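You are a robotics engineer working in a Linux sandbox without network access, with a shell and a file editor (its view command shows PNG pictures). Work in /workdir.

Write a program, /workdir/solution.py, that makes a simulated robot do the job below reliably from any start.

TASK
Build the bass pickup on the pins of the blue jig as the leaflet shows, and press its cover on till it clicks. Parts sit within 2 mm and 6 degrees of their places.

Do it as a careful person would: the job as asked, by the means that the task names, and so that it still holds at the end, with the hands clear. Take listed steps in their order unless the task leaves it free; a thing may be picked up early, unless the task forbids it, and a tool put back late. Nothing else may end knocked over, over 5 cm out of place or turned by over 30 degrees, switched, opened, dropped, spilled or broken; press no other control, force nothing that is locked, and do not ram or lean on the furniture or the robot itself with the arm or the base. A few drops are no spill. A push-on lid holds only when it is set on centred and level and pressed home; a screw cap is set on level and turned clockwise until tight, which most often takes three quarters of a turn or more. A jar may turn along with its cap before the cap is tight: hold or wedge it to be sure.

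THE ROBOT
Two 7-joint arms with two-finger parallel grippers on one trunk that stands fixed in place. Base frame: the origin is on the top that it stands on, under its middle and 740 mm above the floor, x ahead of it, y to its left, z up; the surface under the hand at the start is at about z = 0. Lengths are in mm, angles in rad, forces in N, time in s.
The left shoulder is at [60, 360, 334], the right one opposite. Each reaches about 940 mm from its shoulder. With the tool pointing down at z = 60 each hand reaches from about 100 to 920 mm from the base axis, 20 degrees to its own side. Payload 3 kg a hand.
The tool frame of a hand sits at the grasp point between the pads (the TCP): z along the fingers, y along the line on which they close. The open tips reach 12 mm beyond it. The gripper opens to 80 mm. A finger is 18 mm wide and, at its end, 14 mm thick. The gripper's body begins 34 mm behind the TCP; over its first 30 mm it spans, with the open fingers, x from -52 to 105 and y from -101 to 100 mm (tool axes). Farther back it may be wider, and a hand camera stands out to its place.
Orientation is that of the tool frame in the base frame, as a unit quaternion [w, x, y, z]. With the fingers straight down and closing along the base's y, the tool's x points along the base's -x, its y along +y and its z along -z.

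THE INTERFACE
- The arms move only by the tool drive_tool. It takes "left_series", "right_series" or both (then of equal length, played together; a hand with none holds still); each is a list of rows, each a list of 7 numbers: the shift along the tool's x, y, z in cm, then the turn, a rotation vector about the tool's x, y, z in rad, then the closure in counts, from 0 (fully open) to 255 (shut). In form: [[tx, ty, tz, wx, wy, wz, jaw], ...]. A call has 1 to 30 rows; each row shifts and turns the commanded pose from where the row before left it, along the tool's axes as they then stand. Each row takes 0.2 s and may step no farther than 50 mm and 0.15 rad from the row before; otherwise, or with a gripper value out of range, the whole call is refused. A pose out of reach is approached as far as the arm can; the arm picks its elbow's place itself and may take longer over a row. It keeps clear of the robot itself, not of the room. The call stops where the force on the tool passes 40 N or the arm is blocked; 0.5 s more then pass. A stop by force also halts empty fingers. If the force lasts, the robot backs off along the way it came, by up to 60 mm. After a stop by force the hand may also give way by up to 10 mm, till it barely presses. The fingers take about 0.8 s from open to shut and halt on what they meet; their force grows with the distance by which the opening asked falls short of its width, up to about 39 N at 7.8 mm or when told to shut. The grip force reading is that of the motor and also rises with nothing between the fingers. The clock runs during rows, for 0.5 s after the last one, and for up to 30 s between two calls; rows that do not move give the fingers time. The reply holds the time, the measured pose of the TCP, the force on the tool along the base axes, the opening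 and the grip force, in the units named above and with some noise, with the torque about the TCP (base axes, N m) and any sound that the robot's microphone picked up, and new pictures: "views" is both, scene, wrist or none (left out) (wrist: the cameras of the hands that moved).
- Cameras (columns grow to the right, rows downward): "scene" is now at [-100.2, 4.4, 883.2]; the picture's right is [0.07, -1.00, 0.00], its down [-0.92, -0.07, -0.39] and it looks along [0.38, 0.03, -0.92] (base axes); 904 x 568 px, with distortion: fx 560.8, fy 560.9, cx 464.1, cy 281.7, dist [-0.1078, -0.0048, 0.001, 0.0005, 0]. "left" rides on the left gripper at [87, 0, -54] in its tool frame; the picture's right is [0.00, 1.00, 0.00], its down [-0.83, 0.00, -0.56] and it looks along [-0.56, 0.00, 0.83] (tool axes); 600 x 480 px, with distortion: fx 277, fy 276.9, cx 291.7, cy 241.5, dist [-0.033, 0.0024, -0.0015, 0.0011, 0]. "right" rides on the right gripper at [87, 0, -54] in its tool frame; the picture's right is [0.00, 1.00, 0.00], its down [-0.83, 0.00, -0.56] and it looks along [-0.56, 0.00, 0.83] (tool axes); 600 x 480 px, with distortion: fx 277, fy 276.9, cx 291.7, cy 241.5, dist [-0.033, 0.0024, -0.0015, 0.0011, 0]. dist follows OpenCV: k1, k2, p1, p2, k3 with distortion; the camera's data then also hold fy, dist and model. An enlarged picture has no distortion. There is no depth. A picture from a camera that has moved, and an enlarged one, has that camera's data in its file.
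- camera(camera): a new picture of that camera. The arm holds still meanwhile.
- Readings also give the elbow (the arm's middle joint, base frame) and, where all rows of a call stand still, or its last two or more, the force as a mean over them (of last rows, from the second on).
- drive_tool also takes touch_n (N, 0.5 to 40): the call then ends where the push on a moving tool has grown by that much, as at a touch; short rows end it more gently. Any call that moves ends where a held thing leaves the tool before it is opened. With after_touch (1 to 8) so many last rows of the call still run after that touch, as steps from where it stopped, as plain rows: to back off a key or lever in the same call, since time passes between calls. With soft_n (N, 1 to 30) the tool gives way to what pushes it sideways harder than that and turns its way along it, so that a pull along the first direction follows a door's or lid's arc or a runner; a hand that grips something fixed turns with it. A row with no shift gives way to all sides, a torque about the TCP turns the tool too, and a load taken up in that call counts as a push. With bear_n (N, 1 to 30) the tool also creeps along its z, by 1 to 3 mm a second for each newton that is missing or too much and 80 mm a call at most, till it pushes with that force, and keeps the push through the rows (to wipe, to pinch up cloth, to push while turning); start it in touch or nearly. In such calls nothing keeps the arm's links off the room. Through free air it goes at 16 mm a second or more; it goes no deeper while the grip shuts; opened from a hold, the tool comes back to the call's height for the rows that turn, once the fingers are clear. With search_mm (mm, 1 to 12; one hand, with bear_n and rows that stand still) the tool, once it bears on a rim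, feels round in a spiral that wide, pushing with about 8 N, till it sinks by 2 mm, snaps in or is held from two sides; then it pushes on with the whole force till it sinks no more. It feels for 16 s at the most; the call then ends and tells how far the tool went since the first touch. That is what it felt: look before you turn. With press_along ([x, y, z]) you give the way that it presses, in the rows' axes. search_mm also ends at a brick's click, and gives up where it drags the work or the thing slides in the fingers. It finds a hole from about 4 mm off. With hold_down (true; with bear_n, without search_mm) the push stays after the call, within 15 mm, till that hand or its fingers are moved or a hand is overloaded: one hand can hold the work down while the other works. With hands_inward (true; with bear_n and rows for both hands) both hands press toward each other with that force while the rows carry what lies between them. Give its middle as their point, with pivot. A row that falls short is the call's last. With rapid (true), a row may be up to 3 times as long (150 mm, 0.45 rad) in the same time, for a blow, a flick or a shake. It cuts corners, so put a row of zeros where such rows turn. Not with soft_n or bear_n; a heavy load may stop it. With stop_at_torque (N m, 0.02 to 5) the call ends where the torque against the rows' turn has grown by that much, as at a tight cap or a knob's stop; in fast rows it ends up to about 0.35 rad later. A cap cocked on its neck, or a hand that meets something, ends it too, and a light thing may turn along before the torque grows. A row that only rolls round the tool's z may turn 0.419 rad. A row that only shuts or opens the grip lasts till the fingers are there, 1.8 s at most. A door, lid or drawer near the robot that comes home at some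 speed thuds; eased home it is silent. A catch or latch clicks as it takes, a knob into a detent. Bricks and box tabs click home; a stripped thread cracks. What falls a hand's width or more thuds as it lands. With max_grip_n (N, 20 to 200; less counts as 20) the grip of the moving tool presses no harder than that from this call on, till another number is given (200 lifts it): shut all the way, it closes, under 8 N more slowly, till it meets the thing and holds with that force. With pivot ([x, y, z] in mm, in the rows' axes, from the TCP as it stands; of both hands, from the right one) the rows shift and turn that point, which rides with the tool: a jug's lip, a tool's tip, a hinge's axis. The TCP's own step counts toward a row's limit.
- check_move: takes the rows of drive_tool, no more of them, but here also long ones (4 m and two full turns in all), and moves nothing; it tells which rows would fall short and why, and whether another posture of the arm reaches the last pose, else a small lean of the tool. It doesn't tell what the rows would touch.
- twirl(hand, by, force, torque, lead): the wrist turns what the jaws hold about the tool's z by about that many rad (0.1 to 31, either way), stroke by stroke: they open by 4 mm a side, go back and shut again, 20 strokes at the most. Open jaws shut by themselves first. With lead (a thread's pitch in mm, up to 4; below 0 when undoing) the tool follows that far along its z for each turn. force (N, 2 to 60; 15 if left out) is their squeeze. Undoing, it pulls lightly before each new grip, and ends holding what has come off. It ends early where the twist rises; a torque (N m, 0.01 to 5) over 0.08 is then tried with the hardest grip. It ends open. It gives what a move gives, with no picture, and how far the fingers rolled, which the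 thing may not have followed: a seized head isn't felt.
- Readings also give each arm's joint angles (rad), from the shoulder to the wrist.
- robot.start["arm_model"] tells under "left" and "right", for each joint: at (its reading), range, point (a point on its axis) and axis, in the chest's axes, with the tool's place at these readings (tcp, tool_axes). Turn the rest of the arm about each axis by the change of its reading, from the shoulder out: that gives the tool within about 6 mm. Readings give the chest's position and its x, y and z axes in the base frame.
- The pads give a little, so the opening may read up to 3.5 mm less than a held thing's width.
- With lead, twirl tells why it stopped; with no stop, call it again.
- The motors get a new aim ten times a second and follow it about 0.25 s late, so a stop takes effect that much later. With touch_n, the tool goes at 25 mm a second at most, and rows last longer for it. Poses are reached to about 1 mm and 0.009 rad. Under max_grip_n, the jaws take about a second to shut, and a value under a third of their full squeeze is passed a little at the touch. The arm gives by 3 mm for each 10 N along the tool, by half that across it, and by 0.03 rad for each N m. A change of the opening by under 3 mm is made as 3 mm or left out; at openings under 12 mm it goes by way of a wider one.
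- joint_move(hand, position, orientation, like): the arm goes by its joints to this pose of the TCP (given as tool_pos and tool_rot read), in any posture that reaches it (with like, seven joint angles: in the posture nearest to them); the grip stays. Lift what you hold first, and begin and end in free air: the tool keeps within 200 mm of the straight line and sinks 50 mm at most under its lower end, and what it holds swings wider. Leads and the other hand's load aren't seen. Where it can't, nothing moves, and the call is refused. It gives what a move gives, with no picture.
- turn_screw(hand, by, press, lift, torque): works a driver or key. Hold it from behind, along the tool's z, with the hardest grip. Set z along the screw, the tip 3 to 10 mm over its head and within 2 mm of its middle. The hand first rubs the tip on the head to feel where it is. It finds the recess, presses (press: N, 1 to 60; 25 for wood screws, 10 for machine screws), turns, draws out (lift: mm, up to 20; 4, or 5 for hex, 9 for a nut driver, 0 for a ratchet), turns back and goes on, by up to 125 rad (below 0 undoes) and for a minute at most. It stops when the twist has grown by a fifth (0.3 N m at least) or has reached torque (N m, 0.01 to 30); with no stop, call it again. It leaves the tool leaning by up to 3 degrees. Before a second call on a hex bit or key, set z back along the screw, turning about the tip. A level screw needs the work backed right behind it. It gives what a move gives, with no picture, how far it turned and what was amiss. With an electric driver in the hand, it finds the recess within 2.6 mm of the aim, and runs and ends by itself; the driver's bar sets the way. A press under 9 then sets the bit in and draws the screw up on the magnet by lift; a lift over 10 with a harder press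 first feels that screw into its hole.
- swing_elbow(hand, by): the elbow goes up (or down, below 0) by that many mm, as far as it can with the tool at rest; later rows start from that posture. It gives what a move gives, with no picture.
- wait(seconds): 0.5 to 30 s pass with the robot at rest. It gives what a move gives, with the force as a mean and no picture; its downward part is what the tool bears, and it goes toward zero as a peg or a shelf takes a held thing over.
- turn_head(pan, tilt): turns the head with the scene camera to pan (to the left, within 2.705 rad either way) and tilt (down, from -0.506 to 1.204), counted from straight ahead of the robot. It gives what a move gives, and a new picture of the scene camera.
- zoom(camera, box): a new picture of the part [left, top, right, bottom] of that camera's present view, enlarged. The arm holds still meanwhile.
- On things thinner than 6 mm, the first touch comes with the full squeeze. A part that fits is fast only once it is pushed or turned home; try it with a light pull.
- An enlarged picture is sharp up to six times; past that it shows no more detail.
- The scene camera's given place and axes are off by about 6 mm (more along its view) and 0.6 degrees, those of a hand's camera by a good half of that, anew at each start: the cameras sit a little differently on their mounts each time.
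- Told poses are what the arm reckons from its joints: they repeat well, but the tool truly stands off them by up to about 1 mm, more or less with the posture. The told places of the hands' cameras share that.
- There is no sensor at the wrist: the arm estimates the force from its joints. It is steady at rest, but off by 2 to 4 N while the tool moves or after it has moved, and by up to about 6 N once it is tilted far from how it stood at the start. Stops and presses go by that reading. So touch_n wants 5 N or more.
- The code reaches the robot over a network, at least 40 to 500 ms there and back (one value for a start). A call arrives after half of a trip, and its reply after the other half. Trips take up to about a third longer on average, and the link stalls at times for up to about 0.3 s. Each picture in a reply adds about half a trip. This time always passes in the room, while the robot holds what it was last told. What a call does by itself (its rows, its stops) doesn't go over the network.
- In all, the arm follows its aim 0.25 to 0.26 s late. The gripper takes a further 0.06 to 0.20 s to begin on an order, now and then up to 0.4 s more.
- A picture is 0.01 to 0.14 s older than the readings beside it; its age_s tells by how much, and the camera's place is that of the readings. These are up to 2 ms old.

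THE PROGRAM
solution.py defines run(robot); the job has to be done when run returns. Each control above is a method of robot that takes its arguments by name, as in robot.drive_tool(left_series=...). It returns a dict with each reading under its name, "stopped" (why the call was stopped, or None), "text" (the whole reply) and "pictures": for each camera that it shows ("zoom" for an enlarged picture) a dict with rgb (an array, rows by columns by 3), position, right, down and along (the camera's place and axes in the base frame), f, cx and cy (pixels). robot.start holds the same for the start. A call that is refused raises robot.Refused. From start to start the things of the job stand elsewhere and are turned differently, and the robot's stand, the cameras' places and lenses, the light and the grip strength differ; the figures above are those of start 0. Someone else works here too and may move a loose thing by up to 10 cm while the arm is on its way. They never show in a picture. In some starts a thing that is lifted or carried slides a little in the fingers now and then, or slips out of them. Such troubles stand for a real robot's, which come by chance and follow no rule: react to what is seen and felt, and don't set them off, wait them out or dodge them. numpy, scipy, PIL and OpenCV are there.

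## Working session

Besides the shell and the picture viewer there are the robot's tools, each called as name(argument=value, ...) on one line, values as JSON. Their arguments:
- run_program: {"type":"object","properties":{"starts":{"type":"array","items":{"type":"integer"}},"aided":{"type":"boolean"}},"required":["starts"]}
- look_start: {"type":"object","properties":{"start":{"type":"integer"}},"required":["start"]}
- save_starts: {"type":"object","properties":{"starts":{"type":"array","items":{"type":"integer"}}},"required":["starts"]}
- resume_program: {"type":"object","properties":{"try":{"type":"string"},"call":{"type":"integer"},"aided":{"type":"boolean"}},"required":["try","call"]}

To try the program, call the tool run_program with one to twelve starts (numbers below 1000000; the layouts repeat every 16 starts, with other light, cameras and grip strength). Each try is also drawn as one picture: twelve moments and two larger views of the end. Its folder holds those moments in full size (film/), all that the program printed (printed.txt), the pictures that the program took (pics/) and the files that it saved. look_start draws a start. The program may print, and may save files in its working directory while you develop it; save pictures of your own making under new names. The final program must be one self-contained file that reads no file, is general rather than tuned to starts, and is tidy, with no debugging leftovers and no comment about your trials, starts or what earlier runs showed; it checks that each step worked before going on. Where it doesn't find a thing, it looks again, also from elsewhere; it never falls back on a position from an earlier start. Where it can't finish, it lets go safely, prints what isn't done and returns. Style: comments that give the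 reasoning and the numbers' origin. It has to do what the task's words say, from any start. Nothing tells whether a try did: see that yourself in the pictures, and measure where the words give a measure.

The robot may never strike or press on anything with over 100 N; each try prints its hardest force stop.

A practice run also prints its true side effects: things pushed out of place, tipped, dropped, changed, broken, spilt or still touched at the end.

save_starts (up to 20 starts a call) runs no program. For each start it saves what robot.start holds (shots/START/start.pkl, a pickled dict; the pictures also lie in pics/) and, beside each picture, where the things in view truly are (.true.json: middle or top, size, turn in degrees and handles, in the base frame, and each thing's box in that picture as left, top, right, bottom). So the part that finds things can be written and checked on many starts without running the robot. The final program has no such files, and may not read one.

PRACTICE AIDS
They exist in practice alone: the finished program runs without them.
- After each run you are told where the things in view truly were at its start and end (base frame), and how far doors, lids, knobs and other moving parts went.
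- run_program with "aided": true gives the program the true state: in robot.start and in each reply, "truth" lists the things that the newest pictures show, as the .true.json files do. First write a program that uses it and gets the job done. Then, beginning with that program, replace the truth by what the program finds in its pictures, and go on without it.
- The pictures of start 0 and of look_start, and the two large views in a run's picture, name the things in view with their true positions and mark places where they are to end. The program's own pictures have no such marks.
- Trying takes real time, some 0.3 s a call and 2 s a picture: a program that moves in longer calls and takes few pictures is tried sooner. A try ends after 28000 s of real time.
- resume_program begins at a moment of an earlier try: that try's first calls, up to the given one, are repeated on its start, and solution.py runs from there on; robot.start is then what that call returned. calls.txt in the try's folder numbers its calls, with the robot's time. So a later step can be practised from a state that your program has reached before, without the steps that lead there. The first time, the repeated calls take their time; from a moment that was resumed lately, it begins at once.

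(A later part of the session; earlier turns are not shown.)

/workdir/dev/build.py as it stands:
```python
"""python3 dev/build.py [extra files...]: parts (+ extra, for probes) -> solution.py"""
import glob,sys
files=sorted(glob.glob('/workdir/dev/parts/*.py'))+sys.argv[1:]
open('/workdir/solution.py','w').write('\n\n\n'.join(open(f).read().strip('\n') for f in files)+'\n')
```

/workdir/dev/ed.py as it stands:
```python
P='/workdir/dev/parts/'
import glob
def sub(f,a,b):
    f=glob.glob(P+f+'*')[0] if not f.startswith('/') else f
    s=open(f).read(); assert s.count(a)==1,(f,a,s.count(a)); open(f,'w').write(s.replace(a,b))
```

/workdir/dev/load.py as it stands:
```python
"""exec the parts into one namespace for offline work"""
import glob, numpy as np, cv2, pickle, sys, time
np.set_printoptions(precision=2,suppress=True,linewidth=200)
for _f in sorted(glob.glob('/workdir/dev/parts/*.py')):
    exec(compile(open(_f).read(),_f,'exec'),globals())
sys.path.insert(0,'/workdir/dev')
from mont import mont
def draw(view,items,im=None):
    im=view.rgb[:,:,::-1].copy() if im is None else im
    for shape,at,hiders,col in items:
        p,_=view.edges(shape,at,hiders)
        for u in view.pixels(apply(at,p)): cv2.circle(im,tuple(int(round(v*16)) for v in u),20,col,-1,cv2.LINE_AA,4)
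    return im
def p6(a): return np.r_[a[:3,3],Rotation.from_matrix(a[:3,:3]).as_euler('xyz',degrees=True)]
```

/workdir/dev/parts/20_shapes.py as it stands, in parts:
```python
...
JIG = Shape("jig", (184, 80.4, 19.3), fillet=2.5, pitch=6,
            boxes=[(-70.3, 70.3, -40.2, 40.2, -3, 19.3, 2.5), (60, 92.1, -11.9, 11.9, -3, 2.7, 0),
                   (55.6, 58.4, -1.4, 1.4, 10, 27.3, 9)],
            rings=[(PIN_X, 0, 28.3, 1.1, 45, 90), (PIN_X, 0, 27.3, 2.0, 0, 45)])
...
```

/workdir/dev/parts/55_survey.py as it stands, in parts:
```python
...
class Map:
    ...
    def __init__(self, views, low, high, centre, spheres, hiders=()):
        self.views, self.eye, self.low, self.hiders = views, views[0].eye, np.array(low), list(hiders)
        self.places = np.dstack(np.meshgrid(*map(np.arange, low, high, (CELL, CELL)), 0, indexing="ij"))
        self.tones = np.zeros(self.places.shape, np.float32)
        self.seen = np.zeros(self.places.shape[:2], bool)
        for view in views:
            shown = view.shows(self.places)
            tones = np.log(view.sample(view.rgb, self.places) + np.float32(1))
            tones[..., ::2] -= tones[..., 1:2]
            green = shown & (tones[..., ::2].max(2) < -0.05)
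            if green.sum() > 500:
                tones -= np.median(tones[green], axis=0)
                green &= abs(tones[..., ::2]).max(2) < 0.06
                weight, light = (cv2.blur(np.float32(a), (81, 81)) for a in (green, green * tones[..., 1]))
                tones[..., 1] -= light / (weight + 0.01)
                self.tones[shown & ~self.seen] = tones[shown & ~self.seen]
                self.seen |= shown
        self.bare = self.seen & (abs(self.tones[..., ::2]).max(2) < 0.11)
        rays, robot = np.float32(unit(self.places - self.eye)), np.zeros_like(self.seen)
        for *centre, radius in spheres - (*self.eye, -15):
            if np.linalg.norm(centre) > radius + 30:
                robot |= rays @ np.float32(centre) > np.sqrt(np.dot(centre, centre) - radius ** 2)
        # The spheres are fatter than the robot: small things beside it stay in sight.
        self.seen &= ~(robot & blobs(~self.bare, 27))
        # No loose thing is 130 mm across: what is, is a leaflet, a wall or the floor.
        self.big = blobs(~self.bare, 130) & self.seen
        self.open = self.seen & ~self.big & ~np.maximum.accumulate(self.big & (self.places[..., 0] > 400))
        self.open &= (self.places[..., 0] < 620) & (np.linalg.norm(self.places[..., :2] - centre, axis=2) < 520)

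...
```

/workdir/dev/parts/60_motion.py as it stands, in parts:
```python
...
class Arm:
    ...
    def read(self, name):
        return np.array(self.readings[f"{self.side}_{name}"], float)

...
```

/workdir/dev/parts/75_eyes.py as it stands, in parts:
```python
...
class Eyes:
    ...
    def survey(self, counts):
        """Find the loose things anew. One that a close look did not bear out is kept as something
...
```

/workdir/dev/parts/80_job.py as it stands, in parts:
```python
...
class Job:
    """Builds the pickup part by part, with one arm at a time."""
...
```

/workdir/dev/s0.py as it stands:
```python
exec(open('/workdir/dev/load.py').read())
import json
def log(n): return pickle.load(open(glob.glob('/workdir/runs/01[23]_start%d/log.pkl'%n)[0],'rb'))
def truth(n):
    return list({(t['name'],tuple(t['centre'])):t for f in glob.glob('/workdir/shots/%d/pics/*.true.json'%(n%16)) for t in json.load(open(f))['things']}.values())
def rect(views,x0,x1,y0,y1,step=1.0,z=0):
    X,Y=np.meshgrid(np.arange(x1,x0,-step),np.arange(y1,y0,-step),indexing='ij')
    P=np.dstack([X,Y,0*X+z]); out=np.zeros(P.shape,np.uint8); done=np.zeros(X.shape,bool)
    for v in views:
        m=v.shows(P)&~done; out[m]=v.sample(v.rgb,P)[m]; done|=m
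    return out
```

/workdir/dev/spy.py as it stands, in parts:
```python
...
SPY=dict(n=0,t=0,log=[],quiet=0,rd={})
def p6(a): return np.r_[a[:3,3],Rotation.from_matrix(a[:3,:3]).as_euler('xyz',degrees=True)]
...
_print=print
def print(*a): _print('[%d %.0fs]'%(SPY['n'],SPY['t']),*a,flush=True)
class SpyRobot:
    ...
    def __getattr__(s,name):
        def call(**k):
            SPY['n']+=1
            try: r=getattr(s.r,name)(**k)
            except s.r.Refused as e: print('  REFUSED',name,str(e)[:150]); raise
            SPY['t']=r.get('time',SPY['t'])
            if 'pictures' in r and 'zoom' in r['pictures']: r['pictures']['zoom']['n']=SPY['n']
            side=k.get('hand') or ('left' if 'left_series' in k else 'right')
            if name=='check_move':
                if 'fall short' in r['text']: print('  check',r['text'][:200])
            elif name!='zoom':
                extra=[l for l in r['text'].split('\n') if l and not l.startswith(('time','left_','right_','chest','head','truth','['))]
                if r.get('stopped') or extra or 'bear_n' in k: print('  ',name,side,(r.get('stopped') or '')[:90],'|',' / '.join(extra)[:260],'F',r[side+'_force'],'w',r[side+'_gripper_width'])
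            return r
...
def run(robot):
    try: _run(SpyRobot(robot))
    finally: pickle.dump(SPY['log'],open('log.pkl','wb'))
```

run_program(starts=[2,3,5,14], aided=true)

```text
start 2: the program crashed; ended at 8 s after 13 calls; force stops 0; side effects: none; picture: runs/014_start2/film.png
truly, at the start (base frame, mm): brass baseplate middle [147.0, -77.0, 7.0], turned 10.0 degrees; ceramic bar magnet middle [360.0, 67.0, 4.0], turned 49.0 degrees; maple spacer middle [285.0, -265.0, 4.0], turned -107.0 degrees; wound coil middle [240.0, 155.0, 7.0], turned 82.0 degrees; maple spacer middle [346.0, -268.0, 4.0], turned -92.0 degrees; wound coil middle [357.0, -149.0, 7.0], turned -11.0 degrees; steel pole piece middle [221.0, 53.0, 12.0], turned 110.0 degrees; steel pole piece middle [353.0, -69.0, 12.0], turned 177.0 degrees; steel pole piece middle [109.0, -176.0, 12.0], turned -151.0 degrees; steel pole piece middle [219.0, -144.0, 12.0], turned -16.0 degrees; steel pole piece middle [420.0, -31.0, 12.0], turned -65.0 degrees; steel pole piece middle [384.0, -27.0, 12.0], turned 145.0 degrees; steel pole piece middle [400.0, -305.0, 12.0], turned -56.0 degrees; cream pickup cover middle [158.0, 166.0, 12.0], turned -110.0 degrees; bass pickup leaflet middle [547.0, -80.0, 133.0], turned -90.0 degrees; ukulele neck leaflet middle [577.0, 398.0, 133.0], turned -90.0 degrees
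truly, at the end (base frame, mm): brass baseplate middle [147.0, -77.0, 7.0], turned 10.0 degrees; ceramic bar magnet middle [360.0, 67.0, 4.0], turned 49.0 degrees; maple spacer middle [285.0, -265.0, 4.0], turned -107.0 degrees; wound coil middle [240.0, 155.0, 7.0], turned 82.0 degrees; maple spacer middle [346.0, -268.0, 4.0], turned -92.0 degrees; wound coil middle [357.0, -149.0, 7.0], turned -11.0 degrees; steel pole piece middle [221.0, 53.0, 12.0], turned 110.0 degrees; steel pole piece middle [353.0, -69.0, 12.0], turned 177.0 degrees; steel pole piece middle [109.0, -176.0, 12.0], turned -151.0 degrees; steel pole piece middle [219.0, -144.0, 12.0], turned -16.0 degrees; steel pole piece middle [420.0, -31.0, 12.0], turned -65.0 degrees; steel pole piece middle [384.0, -27.0, 12.0], turned 145.0 degrees; steel pole piece middle [400.0, -305.0, 12.0], turned -56.0 degrees; cream pickup cover middle [158.0, 166.0, 12.0], turned -110.0 degrees; ukulele neck leaflet middle [577.0, 398.0, 133.0], turned -90.0 degrees
[1 1s]    drive_tool right  | right joints allow a turn about the tool's z of: [1.745, -3.84] F [0.4, -0.2, 0.6] w 80.0
[4 2s]    fit calibrate fingers pic 3 sup 0.83 d [-10.44   2.26   8.34  -0.12  -0.24   0.02] at [-3.94  4.76  0.84 -0.12 -0.24  0.02]
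[5 4s]    drive_tool left  | left joints allow a turn about the tool's z of: [3.84, -1.745] F [0.2, 1.0, -0.6] w 80.0
[8 6s]    fit calibrate fingers pic 7 sup 0.86 d [-6.14  0.49  7.41  0.23  0.14 -0.34] at [ 0.86 -2.01 -0.09  0.23  0.14 -0.34]
Traceback (most recent call last):
  File "solution.py", line 1622, in run
    try: _run(SpyRobot(robot))
         ~~~~^^^^^^^^^^^^^^^^^
  File "solution.py", line 1554, in run
    job.build()
    ~~~~~~~~~^^
  File "solution.py", line 1377, in build
    jig = self.insist("finding the jig", self.eyes.find_jig)
  File "solution.py", line 1396, in insist
    troubled, result = False, step(*details)
                              ~~~~^^^^^^^^^^
  File "solution.py", line 1610, in g
    t0=time.process_time(); r=f(s,*a,**k); after(s,r,time.process_time()-t0,*a,**k); return r
                              ~^^^^^^^^^^
  File "solution.py", line 1263, in find_jig
    self.survey({JIG: 1})
    ~~~~~~~~~~~^^^^^^^^^^
  File "solution.py", line 1249, in survey
    for table in self.maps():
                 ~~~~~~~~~^^
  File "solution.py", line 1227, in maps
    table = self.map([self.scene_view(points) for points in tiles + [None]])
  File "solution.py", line 1218, in map
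    return Map(views, *TABLE, self.centre, np.vstack(spheres), hiders)
  File "solution.py", line 632, in __init__
    self.open &= (self.places[..., 0] < 620) & (np.linalg.norm(self.places[..., :2] - centre, axis=2) < 520)
                                                               ~~~~~~~~~~~~~~~~~~~~~^~~~~~~~
ValueError: operands could not be broadcast together with shapes (467,1014,2) (3,)

start 3: the program crashed; ended at 10 s after 13 calls; force stops 0; side effects: none; picture: runs/014_start3/film.png
truly, at the start (base frame, mm): brass baseplate middle [170.0, 111.0, 7.0], turned -179.0 degrees; ceramic bar magnet middle [395.0, -127.0, 4.0], turned -154.0 degrees; maple spacer middle [282.0, -224.0, 4.0], turned -125.0 degrees; wound coil middle [286.0, 117.0, 7.0], turned -94.0 degrees; maple spacer middle [379.0, -278.0, 4.0], turned -100.0 degrees; wound coil middle [345.0, 11.0, 7.0], turned -81.0 degrees; steel pole piece middle [126.0, -32.0, 12.0], turned -95.0 degrees; steel pole piece middle [330.0, -293.0, 12.0], turned -167.0 degrees; steel pole piece middle [449.0, -270.0, 12.0], turned -132.0 degrees; steel pole piece middle [373.0, -219.0, 5.0], turned -101.0 degrees; steel pole piece middle [236.0, -95.0, 12.0], turned 93.0 degrees; steel pole piece middle [388.0, -25.0, 12.0], turned 135.0 degrees; steel pole piece middle [212.0, 29.0, 12.0], turned -126.0 degrees; steel pole piece middle [209.0, -61.0, 12.0], turned -123.0 degrees; cream pickup cover middle [394.0, 170.0, 12.0], turned 98.0 degrees; ukulele neck leaflet middle [577.0, 398.0, 133.0], turned -90.0 degrees
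truly, at the end (base frame, mm): brass baseplate middle [170.0, 111.0, 7.0], turned -179.0 degrees; ceramic bar magnet middle [395.0, -127.0, 4.0], turned -154.0 degrees; maple spacer middle [282.0, -224.0, 4.0], turned -125.0 degrees; wound coil middle [286.0, 117.0, 7.0], turned -94.0 degrees; maple spacer middle [379.0, -278.0, 4.0], turned -100.0 degrees; wound coil middle [345.0, 11.0, 7.0], turned -81.0 degrees; steel pole piece middle [126.0, -32.0, 12.0], turned -95.0 degrees; steel pole piece middle [330.0, -293.0, 12.0], turned -167.0 degrees; steel pole piece middle [449.0, -270.0, 12.0], turned -132.0 degrees; steel pole piece middle [373.0, -219.0, 5.0], turned -101.0 degrees; steel pole piece middle [236.0, -95.0, 12.0], turned 93.0 degrees; steel pole piece middle [388.0, -25.0, 12.0], turned 135.0 degrees; steel pole piece middle [212.0, 29.0, 12.0], turned -126.0 degrees; steel pole piece middle [209.0, -61.0, 12.0], turned -123.0 degrees; cream pickup cover middle [394.0, 170.0, 12.0], turned 98.0 degrees; ukulele neck leaflet middle [577.0, 398.0, 133.0], turned -90.0 degrees
[1 1s]    drive_tool right  | right joints allow a turn about the tool's z of: [1.92, -3.84] F [-0.1, -0.1, -0.1] w 80.1
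[4 3s]    fit calibrate fingers pic 3 sup 0.86 d [-9.45  1.11 12.9   0.24  0.09  0.24] at [-2.95  2.11  5.4   0.24  0.09  0.24]
[5 5s]    drive_tool left  | left joints allow a turn about the tool's z of: [3.665, -1.92] F [0.2, 0.7, 1.3] w 80.1
[8 6s]    fit calibrate fingers pic 7 sup 0.73 d [-10.47   1.37  10.55   0.08  -0.2    0.  ] at [-2.97  2.87  3.05  0.08 -0.2   0.  ]
Traceback (most recent call last):
  File "solution.py", line 1622, in run
    try: _run(SpyRobot(robot))
         ~~~~^^^^^^^^^^^^^^^^^
  File "solution.py", line 1554, in run
    job.build()
    ~~~~~~~~~^^
  File "solution.py", line 1377, in build
    jig = self.insist("finding the jig", self.eyes.find_jig)
  File "solution.py", line 1396, in insist
    troubled, result = False, step(*details)
                              ~~~~^^^^^^^^^^
  File "solution.py", line 1610, in g
    t0=time.process_time(); r=f(s,*a,**k); after(s,r,time.process_time()-t0,*a,**k); return r
                              ~^^^^^^^^^^
  File "solution.py", line 1263, in find_jig
    self.survey({JIG: 1})
    ~~~~~~~~~~~^^^^^^^^^^
  File "solution.py", line 1249, in survey
    for table in self.maps():
                 ~~~~~~~~~^^
  File "solution.py", line 1227, in maps
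    table = self.map([self.scene_view(points) for points in tiles + [None]])
  File "solution.py", line 1218, in map
    return Map(views, *TABLE, self.centre, np.vstack(spheres), hiders)
  File "solution.py", line 632, in __init__
    self.open &= (self.places[..., 0] < 620) & (np.linalg.norm(self.places[..., :2] - centre, axis=2) < 520)
                                                               ~~~~~~~~~~~~~~~~~~~~~^~~~~~~~
ValueError: operands could not be broadcast together with shapes (467,1014,2) (3,)

start 5: the program crashed; ended at 9 s after 13 calls; force stops 0; side effects: none; picture: runs/014_start5/film.png
truly, at the start (base frame, mm): brass baseplate middle [286.0, 204.0, 7.0], turned -80.0 degrees; ceramic bar magnet middle [385.0, -306.0, 4.0], turned -134.0 degrees; maple spacer middle [415.0, -144.0, 4.0], turned -88.0 degrees; wound coil middle [395.0, 207.0, 7.0], turned 134.0 degrees; maple spacer middle [457.0, -216.0, 4.0], turned -70.0 degrees; wound coil middle [143.0, -42.0, 7.0], turned 177.0 degrees; steel pole piece middle [258.0, -79.0, 12.0], turned -39.0 degrees; steel pole piece middle [205.0, -325.0, 12.0], turned 107.0 degrees; steel pole piece middle [260.0, -22.0, 12.0], turned -117.0 degrees; steel pole piece middle [155.0, -127.0, 12.0], turned -67.0 degrees; steel pole piece middle [217.0, -7.0, 12.0], turned -31.0 degrees; steel pole piece middle [474.0, -57.0, 12.0], turned 134.0 degrees; steel pole piece middle [359.0, -167.0, 12.0], turned 2.0 degrees; steel pole piece middle [479.0, -85.0, 12.0], turned -35.0 degrees; cream pickup cover middle [442.0, 62.0, 12.0], turned 154.0 degrees; bass pickup leaflet middle [625.0, 0.0, 133.0], turned -92.0 degrees
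truly, at the end (base frame, mm): brass baseplate middle [286.0, 204.0, 7.0], turned -80.0 degrees; ceramic bar magnet middle [385.0, -306.0, 4.0], turned -134.0 degrees; maple spacer middle [415.0, -144.0, 4.0], turned -88.0 degrees; wound coil middle [395.0, 207.0, 7.0], turned 134.0 degrees; maple spacer middle [457.0, -216.0, 4.0], turned -70.0 degrees; wound coil middle [143.0, -42.0, 7.0], turned 177.0 degrees; steel pole piece middle [258.0, -79.0, 12.0], turned -39.0 degrees; steel pole piece middle [205.0, -325.0, 12.0], turned 107.0 degrees; steel pole piece middle [260.0, -22.0, 12.0], turned -117.0 degrees; steel pole piece middle [155.0, -127.0, 12.0], turned -67.0 degrees; steel pole piece middle [217.0, -7.0, 12.0], turned -31.0 degrees; steel pole piece middle [474.0, -57.0, 12.0], turned 134.0 degrees; steel pole piece middle [359.0, -167.0, 12.0], turned 2.0 degrees; steel pole piece middle [479.0, -85.0, 12.0], turned -35.0 degrees; cream pickup cover middle [442.0, 62.0, 12.0], turned 154.0 degrees; ukulele neck leaflet middle [627.0, 448.0, 133.0], turned -90.0 degrees
[1 1s]    drive_tool right  | right joints allow a turn about the tool's z of: [1.745, -4.014] F [-0.4, -1.2, -1.3] w 80.1
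[4 3s]    fit calibrate fingers pic 3 sup 0.89 d [-8.29 -0.18 10.08  0.46 -0.25 -0.25] at [-0.29 -0.68  2.58  0.46 -0.25 -0.25]
[5 5s]    drive_tool left  | left joints allow a turn about the tool's z of: [4.712, -1.92] F [0.4, -1.8, 1.5] w 80.1
[8 6s]    fit calibrate fingers pic 7 sup 0.85 d [-7.31 -7.44 11.6   0.1  -0.27 -0.16] at [-1.81 -1.44  4.1   0.1  -0.27 -0.16]
Traceback (most recent call last):
  File "solution.py", line 1622, in run
    try: _run(SpyRobot(robot))
         ~~~~^^^^^^^^^^^^^^^^^
  File "solution.py", line 1554, in run
    job.build()
    ~~~~~~~~~^^
  File "solution.py", line 1377, in build
    jig = self.insist("finding the jig", self.eyes.find_jig)
  File "solution.py", line 1396, in insist
    troubled, result = False, step(*details)
                              ~~~~^^^^^^^^^^
  File "solution.py", line 1610, in g
    t0=time.process_time(); r=f(s,*a,**k); after(s,r,time.process_time()-t0,*a,**k); return r
                              ~^^^^^^^^^^
  File "solution.py", line 1263, in find_jig
    self.survey({JIG: 1})
    ~~~~~~~~~~~^^^^^^^^^^
  File "solution.py", line 1249, in survey
    for table in self.maps():
                 ~~~~~~~~~^^
  File "solution.py", line 1227, in maps
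    table = self.map([self.scene_view(points) for points in tiles + [None]])
  File "solution.py", line 1218, in map
    return Map(views, *TABLE, self.centre, np.vstack(spheres), hiders)
  File "solution.py", line 632, in __init__
    self.open &= (self.places[..., 0] < 620) & (np.linalg.norm(self.places[..., :2] - centre, axis=2) < 520)
                                                               ~~~~~~~~~~~~~~~~~~~~~^~~~~~~~
ValueError: operands could not be broadcast together with shapes (467,1014,2) (3,)

start 14: the program crashed; ended at 15 s after 13 calls; force stops 0; side effects: none; picture: runs/014_start14/film.png
truly, at the start (base frame, mm): brass baseplate middle [215.0, 154.0, 7.0], turned 29.0 degrees; ceramic bar magnet middle [130.0, -179.0, 4.0], turned -67.0 degrees; maple spacer middle [367.0, -225.0, 4.0], turned -103.0 degrees; wound coil middle [337.0, 187.0, 7.0], turned -109.0 degrees; maple spacer middle [438.0, -194.0, 4.0], turned -107.0 degrees; wound coil middle [228.0, -10.0, 7.0], turned 74.0 degrees; steel pole piece middle [86.0, -112.0, 12.0], turned -3.0 degrees; steel pole piece middle [499.0, -83.0, 12.0], turned 36.0 degrees; steel pole piece middle [410.0, -57.0, 12.0], turned 105.0 degrees; steel pole piece middle [416.0, -288.0, 12.0], turned 134.0 degrees; steel pole piece middle [469.0, -83.0, 12.0], turned -140.0 degrees; steel pole piece middle [486.0, -182.0, 12.0], turned 109.0 degrees; steel pole piece middle [186.0, -193.0, 12.0], turned -81.0 degrees; steel pole piece middle [314.0, -190.0, 12.0], turned 23.0 degrees; cream pickup cover middle [438.0, 205.0, 12.0], turned -116.0 degrees; bass pickup leaflet middle [627.0, -7.0, 133.0], turned -90.0 degrees
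truly, at the end (base frame, mm): brass baseplate middle [215.0, 154.0, 7.0], turned 29.0 degrees; ceramic bar magnet middle [130.0, -179.0, 4.0], turned -67.0 degrees; maple spacer middle [367.0, -225.0, 4.0], turned -103.0 degrees; wound coil middle [337.0, 187.0, 7.0], turned -109.0 degrees; maple spacer middle [438.0, -194.0, 4.0], turned -107.0 degrees; wound coil middle [228.0, -10.0, 7.0], turned 74.0 degrees; steel pole piece middle [86.0, -112.0, 12.0], turned -3.0 degrees; steel pole piece middle [499.0, -83.0, 12.0], turned 36.0 degrees; steel pole piece middle [410.0, -57.0, 12.0], turned 105.0 degrees; steel pole piece middle [416.0, -288.0, 12.0], turned 134.0 degrees; steel pole piece middle [469.0, -83.0, 12.0], turned -140.0 degrees; steel pole piece middle [486.0, -182.0, 12.0], turned 109.0 degrees; steel pole piece middle [186.0, -193.0, 12.0], turned -81.0 degrees; steel pole piece middle [314.0, -190.0, 12.0], turned 23.0 degrees; cream pickup cover middle [438.0, 205.0, 12.0], turned -116.0 degrees; ukulele neck leaflet middle [627.0, 448.0, 133.0], turned -90.0 degrees
[1 1s]    drive_tool right  | right joints allow a turn about the tool's z of: [2.094, -3.665] F [1.4, -0.5, -0.2] w 80.1
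[4 3s]    fit calibrate fingers pic 3 sup 0.88 d [-5.85 -0.05  3.14  0.1  -0.42 -0.19] at [-0.35  2.45 -4.36  0.1  -0.42 -0.19]
[5 6s]    drive_tool left  | left joints allow a turn about the tool's z of: [4.014, -1.571] F [-0.3, -1.3, 0.5] w 80.1
[8 9s]    fit calibrate fingers pic 7 sup 0.88 d [-2.35  0.17  4.62 -0.12  0.04  0.23] at [ 4.65 -1.33 -2.88 -0.12  0.04  0.23]
Traceback (most recent call last):
  File "solution.py", line 1622, in run
    try: _run(SpyRobot(robot))
         ~~~~^^^^^^^^^^^^^^^^^
  File "solution.py", line 1554, in run
    job.build()
    ~~~~~~~~~^^
  File "solution.py", line 1377, in build
    jig = self.insist("finding the jig", self.eyes.find_jig)
  File "solution.py", line 1396, in insist
    troubled, result = False, step(*details)
                              ~~~~^^^^^^^^^^
  File "solution.py", line 1610, in g
    t0=time.process_time(); r=f(s,*a,**k); after(s,r,time.process_time()-t0,*a,**k); return r
                              ~^^^^^^^^^^
  File "solution.py", line 1263, in find_jig
    self.survey({JIG: 1})
    ~~~~~~~~~~~^^^^^^^^^^
  File "solution.py", line 1249, in survey
    for table in self.maps():
                 ~~~~~~~~~^^
  File "solution.py", line 1227, in maps
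    table = self.map([self.scene_view(points) for points in tiles + [None]])
  File "solution.py", line 1218, in map
    return Map(views, *TABLE, self.centre, np.vstack(spheres), hiders)
  File "solution.py", line 632, in __init__
    self.open &= (self.places[..., 0] < 620) & (np.linalg.norm(self.places[..., :2] - centre, axis=2) < 520)
                                                               ~~~~~~~~~~~~~~~~~~~~~^~~~~~~~
ValueError: operands could not be broadcast together with shapes (467,1014,2) (3,)
```

```bash
cd /workdir; python3 - <<'EOF'
exec(open('/workdir/dev/ed.py').read())
sub('55','''        for *centre, radius in spheres - (*self.eye, -15):
            if np.linalg.norm(centre) > radius + 30:
                robot |= rays @ np.float32(centre) > np.sqrt(np.dot(centre, centre) - radius ** 2)''','''        for *ball, radius in spheres - (*self.eye, -15):
            if np.linalg.norm(ball) > radius + 30:
                robot |= rays @ np.float32(ball) > np.sqrt(np.dot(ball, ball) - radius ** 2)''')
S='/workdir/dev/spy.py'
sub(S,"def print(*a): _print('[%d %.0fs]'%(SPY['n'],SPY['t']),*a,flush=True)","""_spyfile=[]
def print(*a):
    if not _spyfile: _spyfile.append(open('spy.txt','w'))
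    _print('[%d %.0fs]'%(SPY['n'],SPY['t']),*a,flush=True,file=_spyfile[0])
    if len(a)==1 and not a[0].startswith(' ') and 'is fitted' not in a[0]: _print('[%d]'%SPY['n'],a[0][:110])""")
sub(S,"l.startswith(('time','left_','right_','chest','head','truth','['))","l.startswith(('time','left_','right_','chest','head','truth','[','right joints','left joints'))")
sub(S,"    finally: pickle","    except Exception: print(' ',traceback.format_exc()); _print('CRASH',traceback.format_exc()[-350:])\n    finally: pickle")
EOF
python3 dev/build.py dev/spy.py
cat > /tmp/t.py <<'EOF'
exec(open('/workdir/dev/s0.py').read())
for n in (18,22,28):
    L=log(n); st=pickle.load(open('/workdir/shots/%d/start.pkl'%(n%16),'rb')); st.update({k:v for k,v in L['rd'].items() if k!='pictures'})
    class R:
        start=st; Refused=KeyError; pics=(L['tiles']+[L['full']])*3
        def zoom(s,camera,box): print(np.round(box)); return dict(pictures=dict(zoom=s.pics.pop(0)))
    j=Job(R()); t0=time.time(); j.eyes.survey({JIG:1}); print([(t.shape.name,p6(t.at)) for t in j.room.things],len(j.room.fixtures),len(j.planner.spots),time.time()-t0)
EOF
python3 /tmp/t.py
```

```text
[476. 286. 768. 465.]
[227. 279. 523. 465.]
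[479. 166. 740. 312.]
[258. 163. 521. 306.]
[  0   0 904 568]
[('jig', array([294.02, -60.23,  -0.29,   0.03,  -0.  ,  89.96]))] 20 617 2.019456386566162
[474. 157. 762. 399.]
[281. 251. 622. 564.]
[393.  90. 660. 285.]
[214. 166. 518. 416.]
[  0   0 904 568]
[('jig', array([ 346.43, -403.37,    0.1 ,    0.01,    0.2 ,   89.57]))] 26 732 1.9071414470672607
[476. 171. 793. 426.]
[257. 253. 613. 561.]
[409.  85. 698. 288.]
[211. 151. 524. 395.]
[  0   0 904 568]
[('jig', array([ 327.95, -306.81,   -0.02,   -0.02,   -0.06,   89.62]))] 25 700 2.0546483993530273
```

run_program(starts=[14], aided=true)

```text
start 14: the program ran to its end; ended at 956 s after 527 calls; force stops 0; side effects: none; picture: runs/015_start14/film.png
truly, at the start (base frame, mm): brass baseplate middle [215.0, 154.0, 7.0], turned 29.0 degrees; ceramic bar magnet middle [130.0, -179.0, 4.0], turned -67.0 degrees; maple spacer middle [367.0, -225.0, 4.0], turned -103.0 degrees; wound coil middle [337.0, 187.0, 7.0], turned -109.0 degrees; maple spacer middle [438.0, -194.0, 4.0], turned -107.0 degrees; wound coil middle [228.0, -10.0, 7.0], turned 74.0 degrees; steel pole piece middle [86.0, -112.0, 12.0], turned -3.0 degrees; steel pole piece middle [499.0, -83.0, 12.0], turned 36.0 degrees; steel pole piece middle [410.0, -57.0, 12.0], turned 105.0 degrees; steel pole piece middle [416.0, -288.0, 12.0], turned 134.0 degrees; steel pole piece middle [469.0, -83.0, 12.0], turned -140.0 degrees; steel pole piece middle [486.0, -182.0, 12.0], turned 109.0 degrees; steel pole piece middle [186.0, -193.0, 12.0], turned -81.0 degrees; steel pole piece middle [314.0, -190.0, 12.0], turned 23.0 degrees; cream pickup cover middle [438.0, 205.0, 12.0], turned -116.0 degrees; bass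 pickup leaflet middle [627.0, -7.0, 133.0], turned -90.0 degrees
truly, at the end (base frame, mm): brass baseplate middle [172.0, 129.0, 7.0], turned 0.0 degrees; ceramic bar magnet middle [130.0, -179.0, 4.0], turned -67.0 degrees; maple spacer middle [367.0, -225.0, 4.0], turned -103.0 degrees; wound coil middle [337.0, 187.0, 7.0], turned -109.0 degrees; maple spacer middle [438.0, -194.0, 4.0], turned -107.0 degrees; wound coil middle [228.0, -10.0, 7.0], turned 74.0 degrees; steel pole piece middle [86.0, -112.0, 12.0], turned -3.0 degrees; steel pole piece middle [499.0, -83.0, 12.0], turned 36.0 degrees; steel pole piece middle [410.0, -57.0, 12.0], turned 105.0 degrees; steel pole piece middle [416.0, -288.0, 12.0], turned 134.0 degrees; steel pole piece middle [469.0, -83.0, 12.0], turned -140.0 degrees; steel pole piece middle [486.0, -182.0, 12.0], turned 109.0 degrees; steel pole piece middle [186.0, -193.0, 12.0], turned -81.0 degrees; steel pole piece middle [314.0, -190.0, 12.0], turned 23.0 degrees; cream pickup cover middle [438.0, 205.0, 12.0], turned -116.0 degrees; ukulele neck leaflet middle [627.0, 448.0, 133.0], turned -90.0 degrees
[73] fitting the baseplate: the baseplate does not go in
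[113] fitting the baseplate: no loose baseplate is in sight
[144] fitting the baseplate: no loose baseplate is in sight
[175] fitting the baseplate: no loose baseplate is in sight
[232] fitting the baseplate: the baseplate does not go in
[248] fitting the baseplate: the baseplate is not where it was seen
[263] fitting the baseplate: the robot finds no way there
[277] fitting the baseplate: the robot finds no way there
[336] fitting the baseplate: the baseplate does not go in
[402] fitting the baseplate: the baseplate does not go in
[491] fitting the baseplate: the baseplate does not go in
[520] fitting the baseplate: the jig does not show on the jig
[520] not done: fitting the baseplate, and the steps after it
```

```bash
cd /workdir; sed -n 1,90p runs/015_start14/spy.txt | cut -c1-250
```

```text
[4 3s]    fit calibrate fingers pic 3 sup 0.88 d [-5.85 -0.05  3.14  0.1  -0.42 -0.19] at [-0.35  2.45 -4.36  0.1  -0.42 -0.19]
[8 8s]    fit calibrate fingers pic 7 sup 0.89 d [-2.35  0.64  4.62 -0.15  0.03  0.16] at [ 4.65 -1.36 -2.88 -0.15  0.03  0.16]
[13 8s]  FIND {'jig': 1} -> ji(345,-17|85) 0.8s
[16 22s]    fit find_jig jig pic 16 sup 0.82 d [-0.07  0.65 -1.12  0.02 -0.06 -0.28] at [339.77  -7.8    0.04  -0.05  -0.1   90.17]
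[17 22s]    fit find_jig jig pic 17 sup 0.72 d [ 0.02  0.28 -0.19 -0.03 -0.09 -0.22] at [339.49  -7.79  -0.16  -0.09  -0.2   89.96]
[17 22s]  scene corr [-6.    7.37  0.    0.    0.    0.26] jig [339.49  -7.79  -0.16  -0.09  -0.2   89.96]
[23 29s]  FIND {'block': 1, 'cover': 1, 'baseplate': 1, 'coil': 2, 'magnet': 1, 'spacer': 2, 'pole': 8} -> bl(251,-194|93) co(439,206|95) ba(214,155|83) co(226,-10|99) co(337,188|94) ma(128,-179|69) sp(366,-227|100) sp(439,-195|100) po(500,-84|85) po
[23 29s]  PLAN baseplate [214. 155.]  seat right lean -0 yaw 29 open 60.4 cost 1.5 to [339.  -8.] q [ 1.23  0.52 -0.    2.15  0.    0.47  0.73] 0.3s
[26 44s]    fit examine baseplate pic 26 sup 0.95 d [ 0.23 -0.54 -1.2  -0.07  0.37 -0.8 ] at [215.71 153.84  -0.76  -0.01  -0.    28.97]
[27 44s]    fit examine coil pic 27 sup 1.00 d [ 2.45 -2.93 -1.7  -0.19  0.    0.39] at [337.61 186.83  -1.14  -0.05  -0.12  71.65]
[27 44s]  PLAN baseplate [216. 154.]  seat right lean -0 yaw 29 open 60.4 cost 0.9 to [339.  -8.] q [1.23 0.52 0.   2.15 0.   0.47 0.72] 0.2s
[30 51s]    drive {'touch_n': 8} off [ 0.28 -0.59  0.14  0.14 -0.08  0.26] F [1.  0.3 2.1] T [-0.13  0.25  0.26] z 15.1
[31 53s]    took baseplate w 52.1 hold [  37.69    0.81   15.92 -179.76   -0.05 -179.9 ]
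[34 59s]    fit check_hold baseplate pic 34 sup 0.95 d [ 0.28 -0.56  0.35  0.04  0.13 -0.41] at [340.08  -7.6   64.    -0.17   0.13  89.33]
[35 62s]    drive {'touch_n': 8} off [ 0.06 -0.5  -0.04  0.28 -0.11  0.14] F [0.6 1.  0.8] T [-0.26  0.2   0.23] z 49.0
[36 62s]    fit check_base jig pic 36 sup 0.95 d [ 0.   -0.26  0.53  0.    0.18  0.34] at [340.74  -5.82   0.37   0.     0.18  90.3 ]
[37 66s]    drive_tool right stopped in row 9 (right hand): the force on the tool changed by as much as was asked; the  | stopped in row 9 (right hand): the force on the tool changed by as much as was asked; the commanded pose now lies on the row's l
[37 66s]    drive {'touch_n': 12} off [-0.23 -1.17 -8.85  0.21 -0.16  0.  ] F [ 0.5 -0.1  1.7] T [-0.1   0.13  0.2 ] z 44.1
[39 68s]    fit check_hold baseplate pic 39 sup 0.96 d [ 0.02 -0.02  0.07 -0.16  0.01  0.03] at [340.18  -6.34  34.42   0.24   0.38  90.33]
[40 70s]    drive {'touch_n': 8} off [ 0.52  0.32 -0.62 -0.2   0.25 -0.03] F [ 0.9 -0.1 -0.9] T [-0.13  0.14  0.3 ] z 49.8
[41 70s]    fit check_base jig pic 41 sup 0.95 d [ 0.    0.02  0.01  0.    0.21 -0.03] at [340.72  -4.79   0.38  -0.     0.21  90.26]
[42 73s]    drive_tool right stopped in row 8 (right hand): the force on the tool changed by as much as was asked; the  | stopped in row 8 (right hand): the force on the tool changed by as much as was asked; the commanded pose now lies on the row's l
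[42 73s]    drive {'touch_n': 12} off [-0.23  0.3  -9.03 -0.12 -0.18 -0.06] F [1.1 0.3 2.8] T [-0.16  0.18  0.26] z 44.2
[44 75s]    fit check_hold baseplate pic 44 sup 0.95 d [-0.01 -0.03 -0.01  0.02 -0.03 -0.  ] at [340.84  -5.38  33.67   0.29   0.44  90.39]
[45 77s]    drive {'touch_n': 8} off [ 0.3   0.09  0.46 -0.22  0.35 -0.05] F [ 1.   0.2 -0.4] T [0.22 0.13 0.26] z 48.7
[46 77s]    fit check_base jig pic 46 sup 0.96 d [ 0.   -0.09 -0.36 -0.    0.19  0.02] at [340.81  -2.75   0.02  -0.     0.19  90.28]
[47 81s]    drive_tool right stopped in row 9 (right hand): the force on the tool changed by as much as was asked; the  | stopped in row 9 (right hand): the force on the tool changed by as much as was asked; the commanded pose now lies on the row's l
[47 81s]    drive {'touch_n': 12} off [-0.06 -0.76 -9.39 -0.13 -0.19 -0.2 ] F [ 2.1 -0.5  1.4] T [0.1  0.25 0.2 ] z 44.2
[49 82s]    fit check_hold baseplate pic 49 sup 0.93 d [ 0.01 -0.01 -0.01 -0.05  0.   -0.  ] at [339.97  -2.7   33.64  -0.2    0.56  89.94]
[50 84s]    drive {'touch_n': 8} off [-0.1   0.87 -0.08  0.24  0.46  0.37] F [ 1.8 -0.1 -0.9] T [0.01 0.21 0.13] z 48.9
[51 84s]    fit check_base jig pic 51 sup 0.97 d [ 0.    0.07  0.29  0.    0.21 -0.04] at [340.74  -1.72   0.31   0.     0.21  90.24]
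[52 88s]    drive_tool right stopped in row 8 (right hand): the force on the tool changed by as much as was asked; the  | stopped in row 8 (right hand): the force on the tool changed by as much as was asked; the commanded pose now lies on the row's l
[52 88s]    drive {'touch_n': 12} off [-0.15  0.62 -9.2   0.16  0.36  0.33] F [1.  0.3 1.4] T [-0.12  0.22  0.19] z 44.3
[54 89s]    fit check_hold baseplate pic 54 sup 0.95 d [ 0.02 -0.01 -0.1   0.03 -0.19  0.05] at [341.05  -2.94  33.45   0.33   0.23  90.47]
[55 91s]    drive {'touch_n': 8} off [ 1.29 -0.23  0.28 -0.27  0.09 -0.21] F [ 1.1  1.6 -1.2] T [-0.4   0.22  0.04] z 48.8
[56 91s]    fit check_base jig pic 56 sup 0.97 d [ 0.   -0.09  0.02  0.    0.17  0.05] at [340.83  -0.69   0.33   0.     0.17  90.28]
[57 95s]    drive_tool right stopped in row 8 (right hand): the force on the tool changed by as much as was asked; the  | stopped in row 8 (right hand): the force on the tool changed by as much as was asked; the commanded pose now lies on the row's l
[57 95s]    drive {'touch_n': 12} off [ 0.33 -0.11 -9.18 -0.28  0.13 -0.16] F [ 0.5  0.9 -0.1] T [-0.24  0.28  0.1 ] z 44.3
[59 96s]    fit check_hold baseplate pic 59 sup 0.93 d [ 0.01 -0.03 -0.05  0.05 -0.08  0.01] at [340.54  -1.35  33.42  -0.09   0.19  90.51]
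[60 98s]    drive {'touch_n': 8} off [ 0.8   0.48  0.42  0.08  0.13 -0.17] F [ 0.9  0.1 -1.9] T [-0.23  0.41  0.08] z 48.7
[61 98s]    fit check_base jig pic 61 sup 0.95 d [ 0.   -0.09 -0.25 -0.    0.2   0.01] at [340.92   1.34   0.08  -0.     0.2   90.29]
[62 102s]    drive_tool right stopped in row 8 (right hand): the force on the tool changed by as much as was asked; the  | stopped in row 8 (right hand): the force on the tool changed by as much as was asked; the commanded pose now lies on the row's 
[62 102s]    drive {'touch_n': 12} off [ 0.51  0.03 -9.55  0.08  0.1  -0.16] F [ 0.6 -0.8  1. ] T [-0.02  0.17  0.27] z 44.4
[64 104s]    fit check_hold baseplate pic 64 sup 0.96 d [ 0.02 -0.04 -0.12  0.08 -0.21 -0.  ] at [341.13   1.17  32.7   -0.01  -0.04  89.99]
[65 106s]    drive {'touch_n': 8} off [-0.1   0.59 -0.28 -0.01 -0.11  0.33] F [ 1.3 -0.4 -1.1] T [0.04 0.23 0.22] z 49.1
[66 106s]    fit check_base jig pic 66 sup 0.97 d [-0.    0.17  0.24  0.    0.2  -0.02] at [340.75   1.37   0.31   0.     0.2   90.27]
[67 109s]    drive_tool right stopped in row 8 (right hand): the force on the tool changed by as much as was asked; the  | stopped in row 8 (right hand): the force on the tool changed by as much as was asked; the commanded pose now lies on the row's 
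[67 109s]    drive {'touch_n': 12} off [-0.09  0.09 -9.15  0.07 -0.19  0.39] F [0.9 0.4 0.9] T [0.02 0.1  0.11] z 44.2
[69 111s]    fit check_hold baseplate pic 69 sup 0.94 d [-0.    0.02 -0.02 -0.04 -0.06  0.03] at [340.91   2.15  33.98   0.07   0.36  90.52]
[70 113s]    drive {'touch_n': 8} off [ 0.04  0.38  0.54 -0.05  0.24 -0.21] F [ 0.6 -0.3  0.2] T [0.14 0.13 0.09] z 48.5
[71 113s]    fit check_base jig pic 71 sup 0.97 d [-0.   -0.06 -0.15 -0.    0.19 -0.  ] at [340.81   1.41   0.16  -0.     0.19  90.27]
[72 116s]    drive_tool right stopped in row 8 (right hand): the force on the tool changed by as much as was asked; the  | stopped in row 8 (right hand): the force on the tool changed by as much as was asked; the commanded pose now lies on the row's 
[72 116s]    drive {'touch_n': 12} off [ 0.47 -0.19 -9.5  -0.05  0.24 -0.21] F [ 0.3 -0.1  1.8] T [0.01 0.11 0.17] z 44.4
[73 118s] fitting the baseplate: the baseplate does not go in
[77 128s]    drive {'touch_n': 8} off [-0.24  0.41 -0.45  0.03  0.03 -0.07] F [0.9 1.2 2.9] T [-0.04  0.21  0.23] z 15.3
[86 135s]  FIND {'block': 1, 'cover': 1, 'baseplate': 1, 'coil': 2, 'magnet': 1, 'spacer': 2, 'pole': 8} -> bl(251,-194|92) co(439,206|96) co(226,-10|100) co(337,188|94) ma(128,-180|72) sp(366,-227|99) sp(439,-195|100) po(500,-84|85) po(184,-194|86) 
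[97 166s]  FIND {'baseplate': 1} ->  0.9s
[107 186s]  FIND {'baseplate': 1} ->  2.3s
[110 186s]  FIND {'baseplate': 1} ->  0.1s
[113 186s]  FIND {'baseplate': 1} ->  0.7s
[113 186s] fitting the baseplate: no loose baseplate is in sight
[118 186s]  FIND {'block': 1, 'cover': 1, 'baseplate': 1, 'coil': 2, 'magnet': 1, 'spacer': 2, 'pole': 8} -> bl(251,-194|90) co(439,206|95) co(226,-10|100) co(337,188|94) ma(128,-179|69) sp(366,-227|99) sp(439,-195|100) po(500,-84|85) po(410,-58|82) 
[128 224s]  FIND {'baseplate': 1} ->  0.7s
[138 244s]  FIND {'baseplate': 1} ->  1.8s
[141 244s]  FIND {'baseplate': 1} ->  0.1s
[144 244s]  FIND {'baseplate': 1} ->  0.6s
[144 244s] fitting the baseplate: no loose baseplate is in sight
[149 244s]  FIND {'block': 1, 'cover': 1, 'baseplate': 1, 'coil': 2, 'magnet': 1, 'spacer': 2, 'pole': 8} -> bl(251,-194|91) co(439,206|96) co(226,-10|99) co(337,188|94) ma(128,-179|70) sp(366,-227|100) sp(439,-195|100) po(500,-84|86) po(184,-194|87)
[159 282s]  FIND {'baseplate': 1} ->  0.6s
[169 302s]  FIND {'baseplate': 1} ->  2.3s
[172 302s]  FIND {'baseplate': 1} ->  0.2s
[175 302s]  FIND {'baseplate': 1} ->  0.7s
[175 302s] fitting the baseplate: no loose baseplate is in sight
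[180 302s]  FIND {'block': 1, 'cover': 1, 'baseplate': 1, 'coil': 2, 'magnet': 1, 'spacer': 2, 'pole': 8} -> bl(251,-194|93) co(439,206|96) ba(122,57|88) co(226,-10|100) co(337,188|94) ma(128,-179|70) sp(366,-227|100) sp(439,-195|100) po(500,-84|85) 
[180 302s]  PLAN baseplate [122.  57.]  seat right lean -0 yaw -90 open 60.4 cost 3.9 to [341.   1.] q [ 0.39  0.59  0.91  2.44 -1.    0.55 -2.58] 0.1s
[183 328s]    fit examine baseplate pic 183 sup 0.97 d [-1.5  -0.49 -1.38  0.04  0.11  0.15] at [123.06  56.11  -0.65  -0.01  -0.02  90.09]
[184 328s]    fit examine coil pic 184 sup 0.93 d [-1.74 -1.16 -1.01 -0.04 -0.07  1.76] at [227.49  -9.61  -0.63   0.07  -0.15  74.14]
[184 328s]  PLAN baseplate [123.  56.]  seat right lean -0 yaw -90 open 60.4 cost 3.2 to [341.   1.] q [ 0.39  0.59  0.9   2.44 -1.    0.54 -2.58] 0.1s
[187 335s]    drive {'touch_n': 8} off [-0.11  0.    0.25 -0.    0.16  0.25] F [ 0.9 -1.   0.9] T [0.14 0.12 0.32] z 15.1
[188 337s]    took baseplate w 52.1 hold [-37.93  -0.05  15.44 179.99  -0.14   0.08]
[193 346s]    fit check_hold baseplate pic 193 sup 0.97 d [-0.47 -0.23  0.26  0.04 -0.08  0.54] at [340.24   1.94  64.18  -0.17  -0.14 -89.05]
[194 349s]    drive {'touch_n': 8} off [-0.37 -0.84  0.71 -0.21  0.15 -0.03] F [ 0.2 -0.5  1.2] T [0.04 0.05 0.21] z 48.1
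[195 349s]    fit check_base jig pic 195 sup 0.55 d [-0.21  0.31 -0.4  -0.02  0.1  -0.13] at [340.5    3.23  -0.25  -0.02   0.1   90.14]
[196 353s]    drive_tool right stopped in row 10 (right hand): the force on the tool changed by as much as was asked; the | stopped in row 10 (right hand): the force on the tool changed by as much as was asked; the commanded pose now lies on the row'
[196 353s]    drive {'touch_n': 12} off [-0.69  0.06 -2.36 -0.15 -0.16 -0.25] F [-0.3 -1.1  3. ] T [0.1  0.12 0.19] z 36.7
[198 355s]    fit check_hold baseplate pic 198 sup 0.74 d [ 0.37  0.1   0.58 -0.09  0.89 -0.07] at [340.84   2.81  33.35   0.18   0.87 -90.13]
[198 355s]    fit check_hold baseplate pic 198 sup 0.98 d [-0.47  0.08  3.26  0.04  4.53 -0.12] at [340.8    3.65  36.02   0.31   4.52 -90.16]
[199 366s]    drive {'touch_n': 8} off [0.15 0.07 0.63 0.17 0.16 0.37] F [ 0.  -0.1  0. ] T [-0.04 -0.02  0.14] z 47.5
[200 366s]    fit check_base jig pic 200 sup 0.61 d [ 0.05  0.31 -0.11 -0.09  0.12 -0.01] at [340.18   1.29  -0.35  -0.09   0.12  90.13]
[201 370s]    drive {'touch_n': 12} off [ 0.23 -0.59 -3.07  0.11 -0.51  0.2 ] F [ 0.8 -0.6  7.1] T [0.4  0.19 0.17] z 37.1
```

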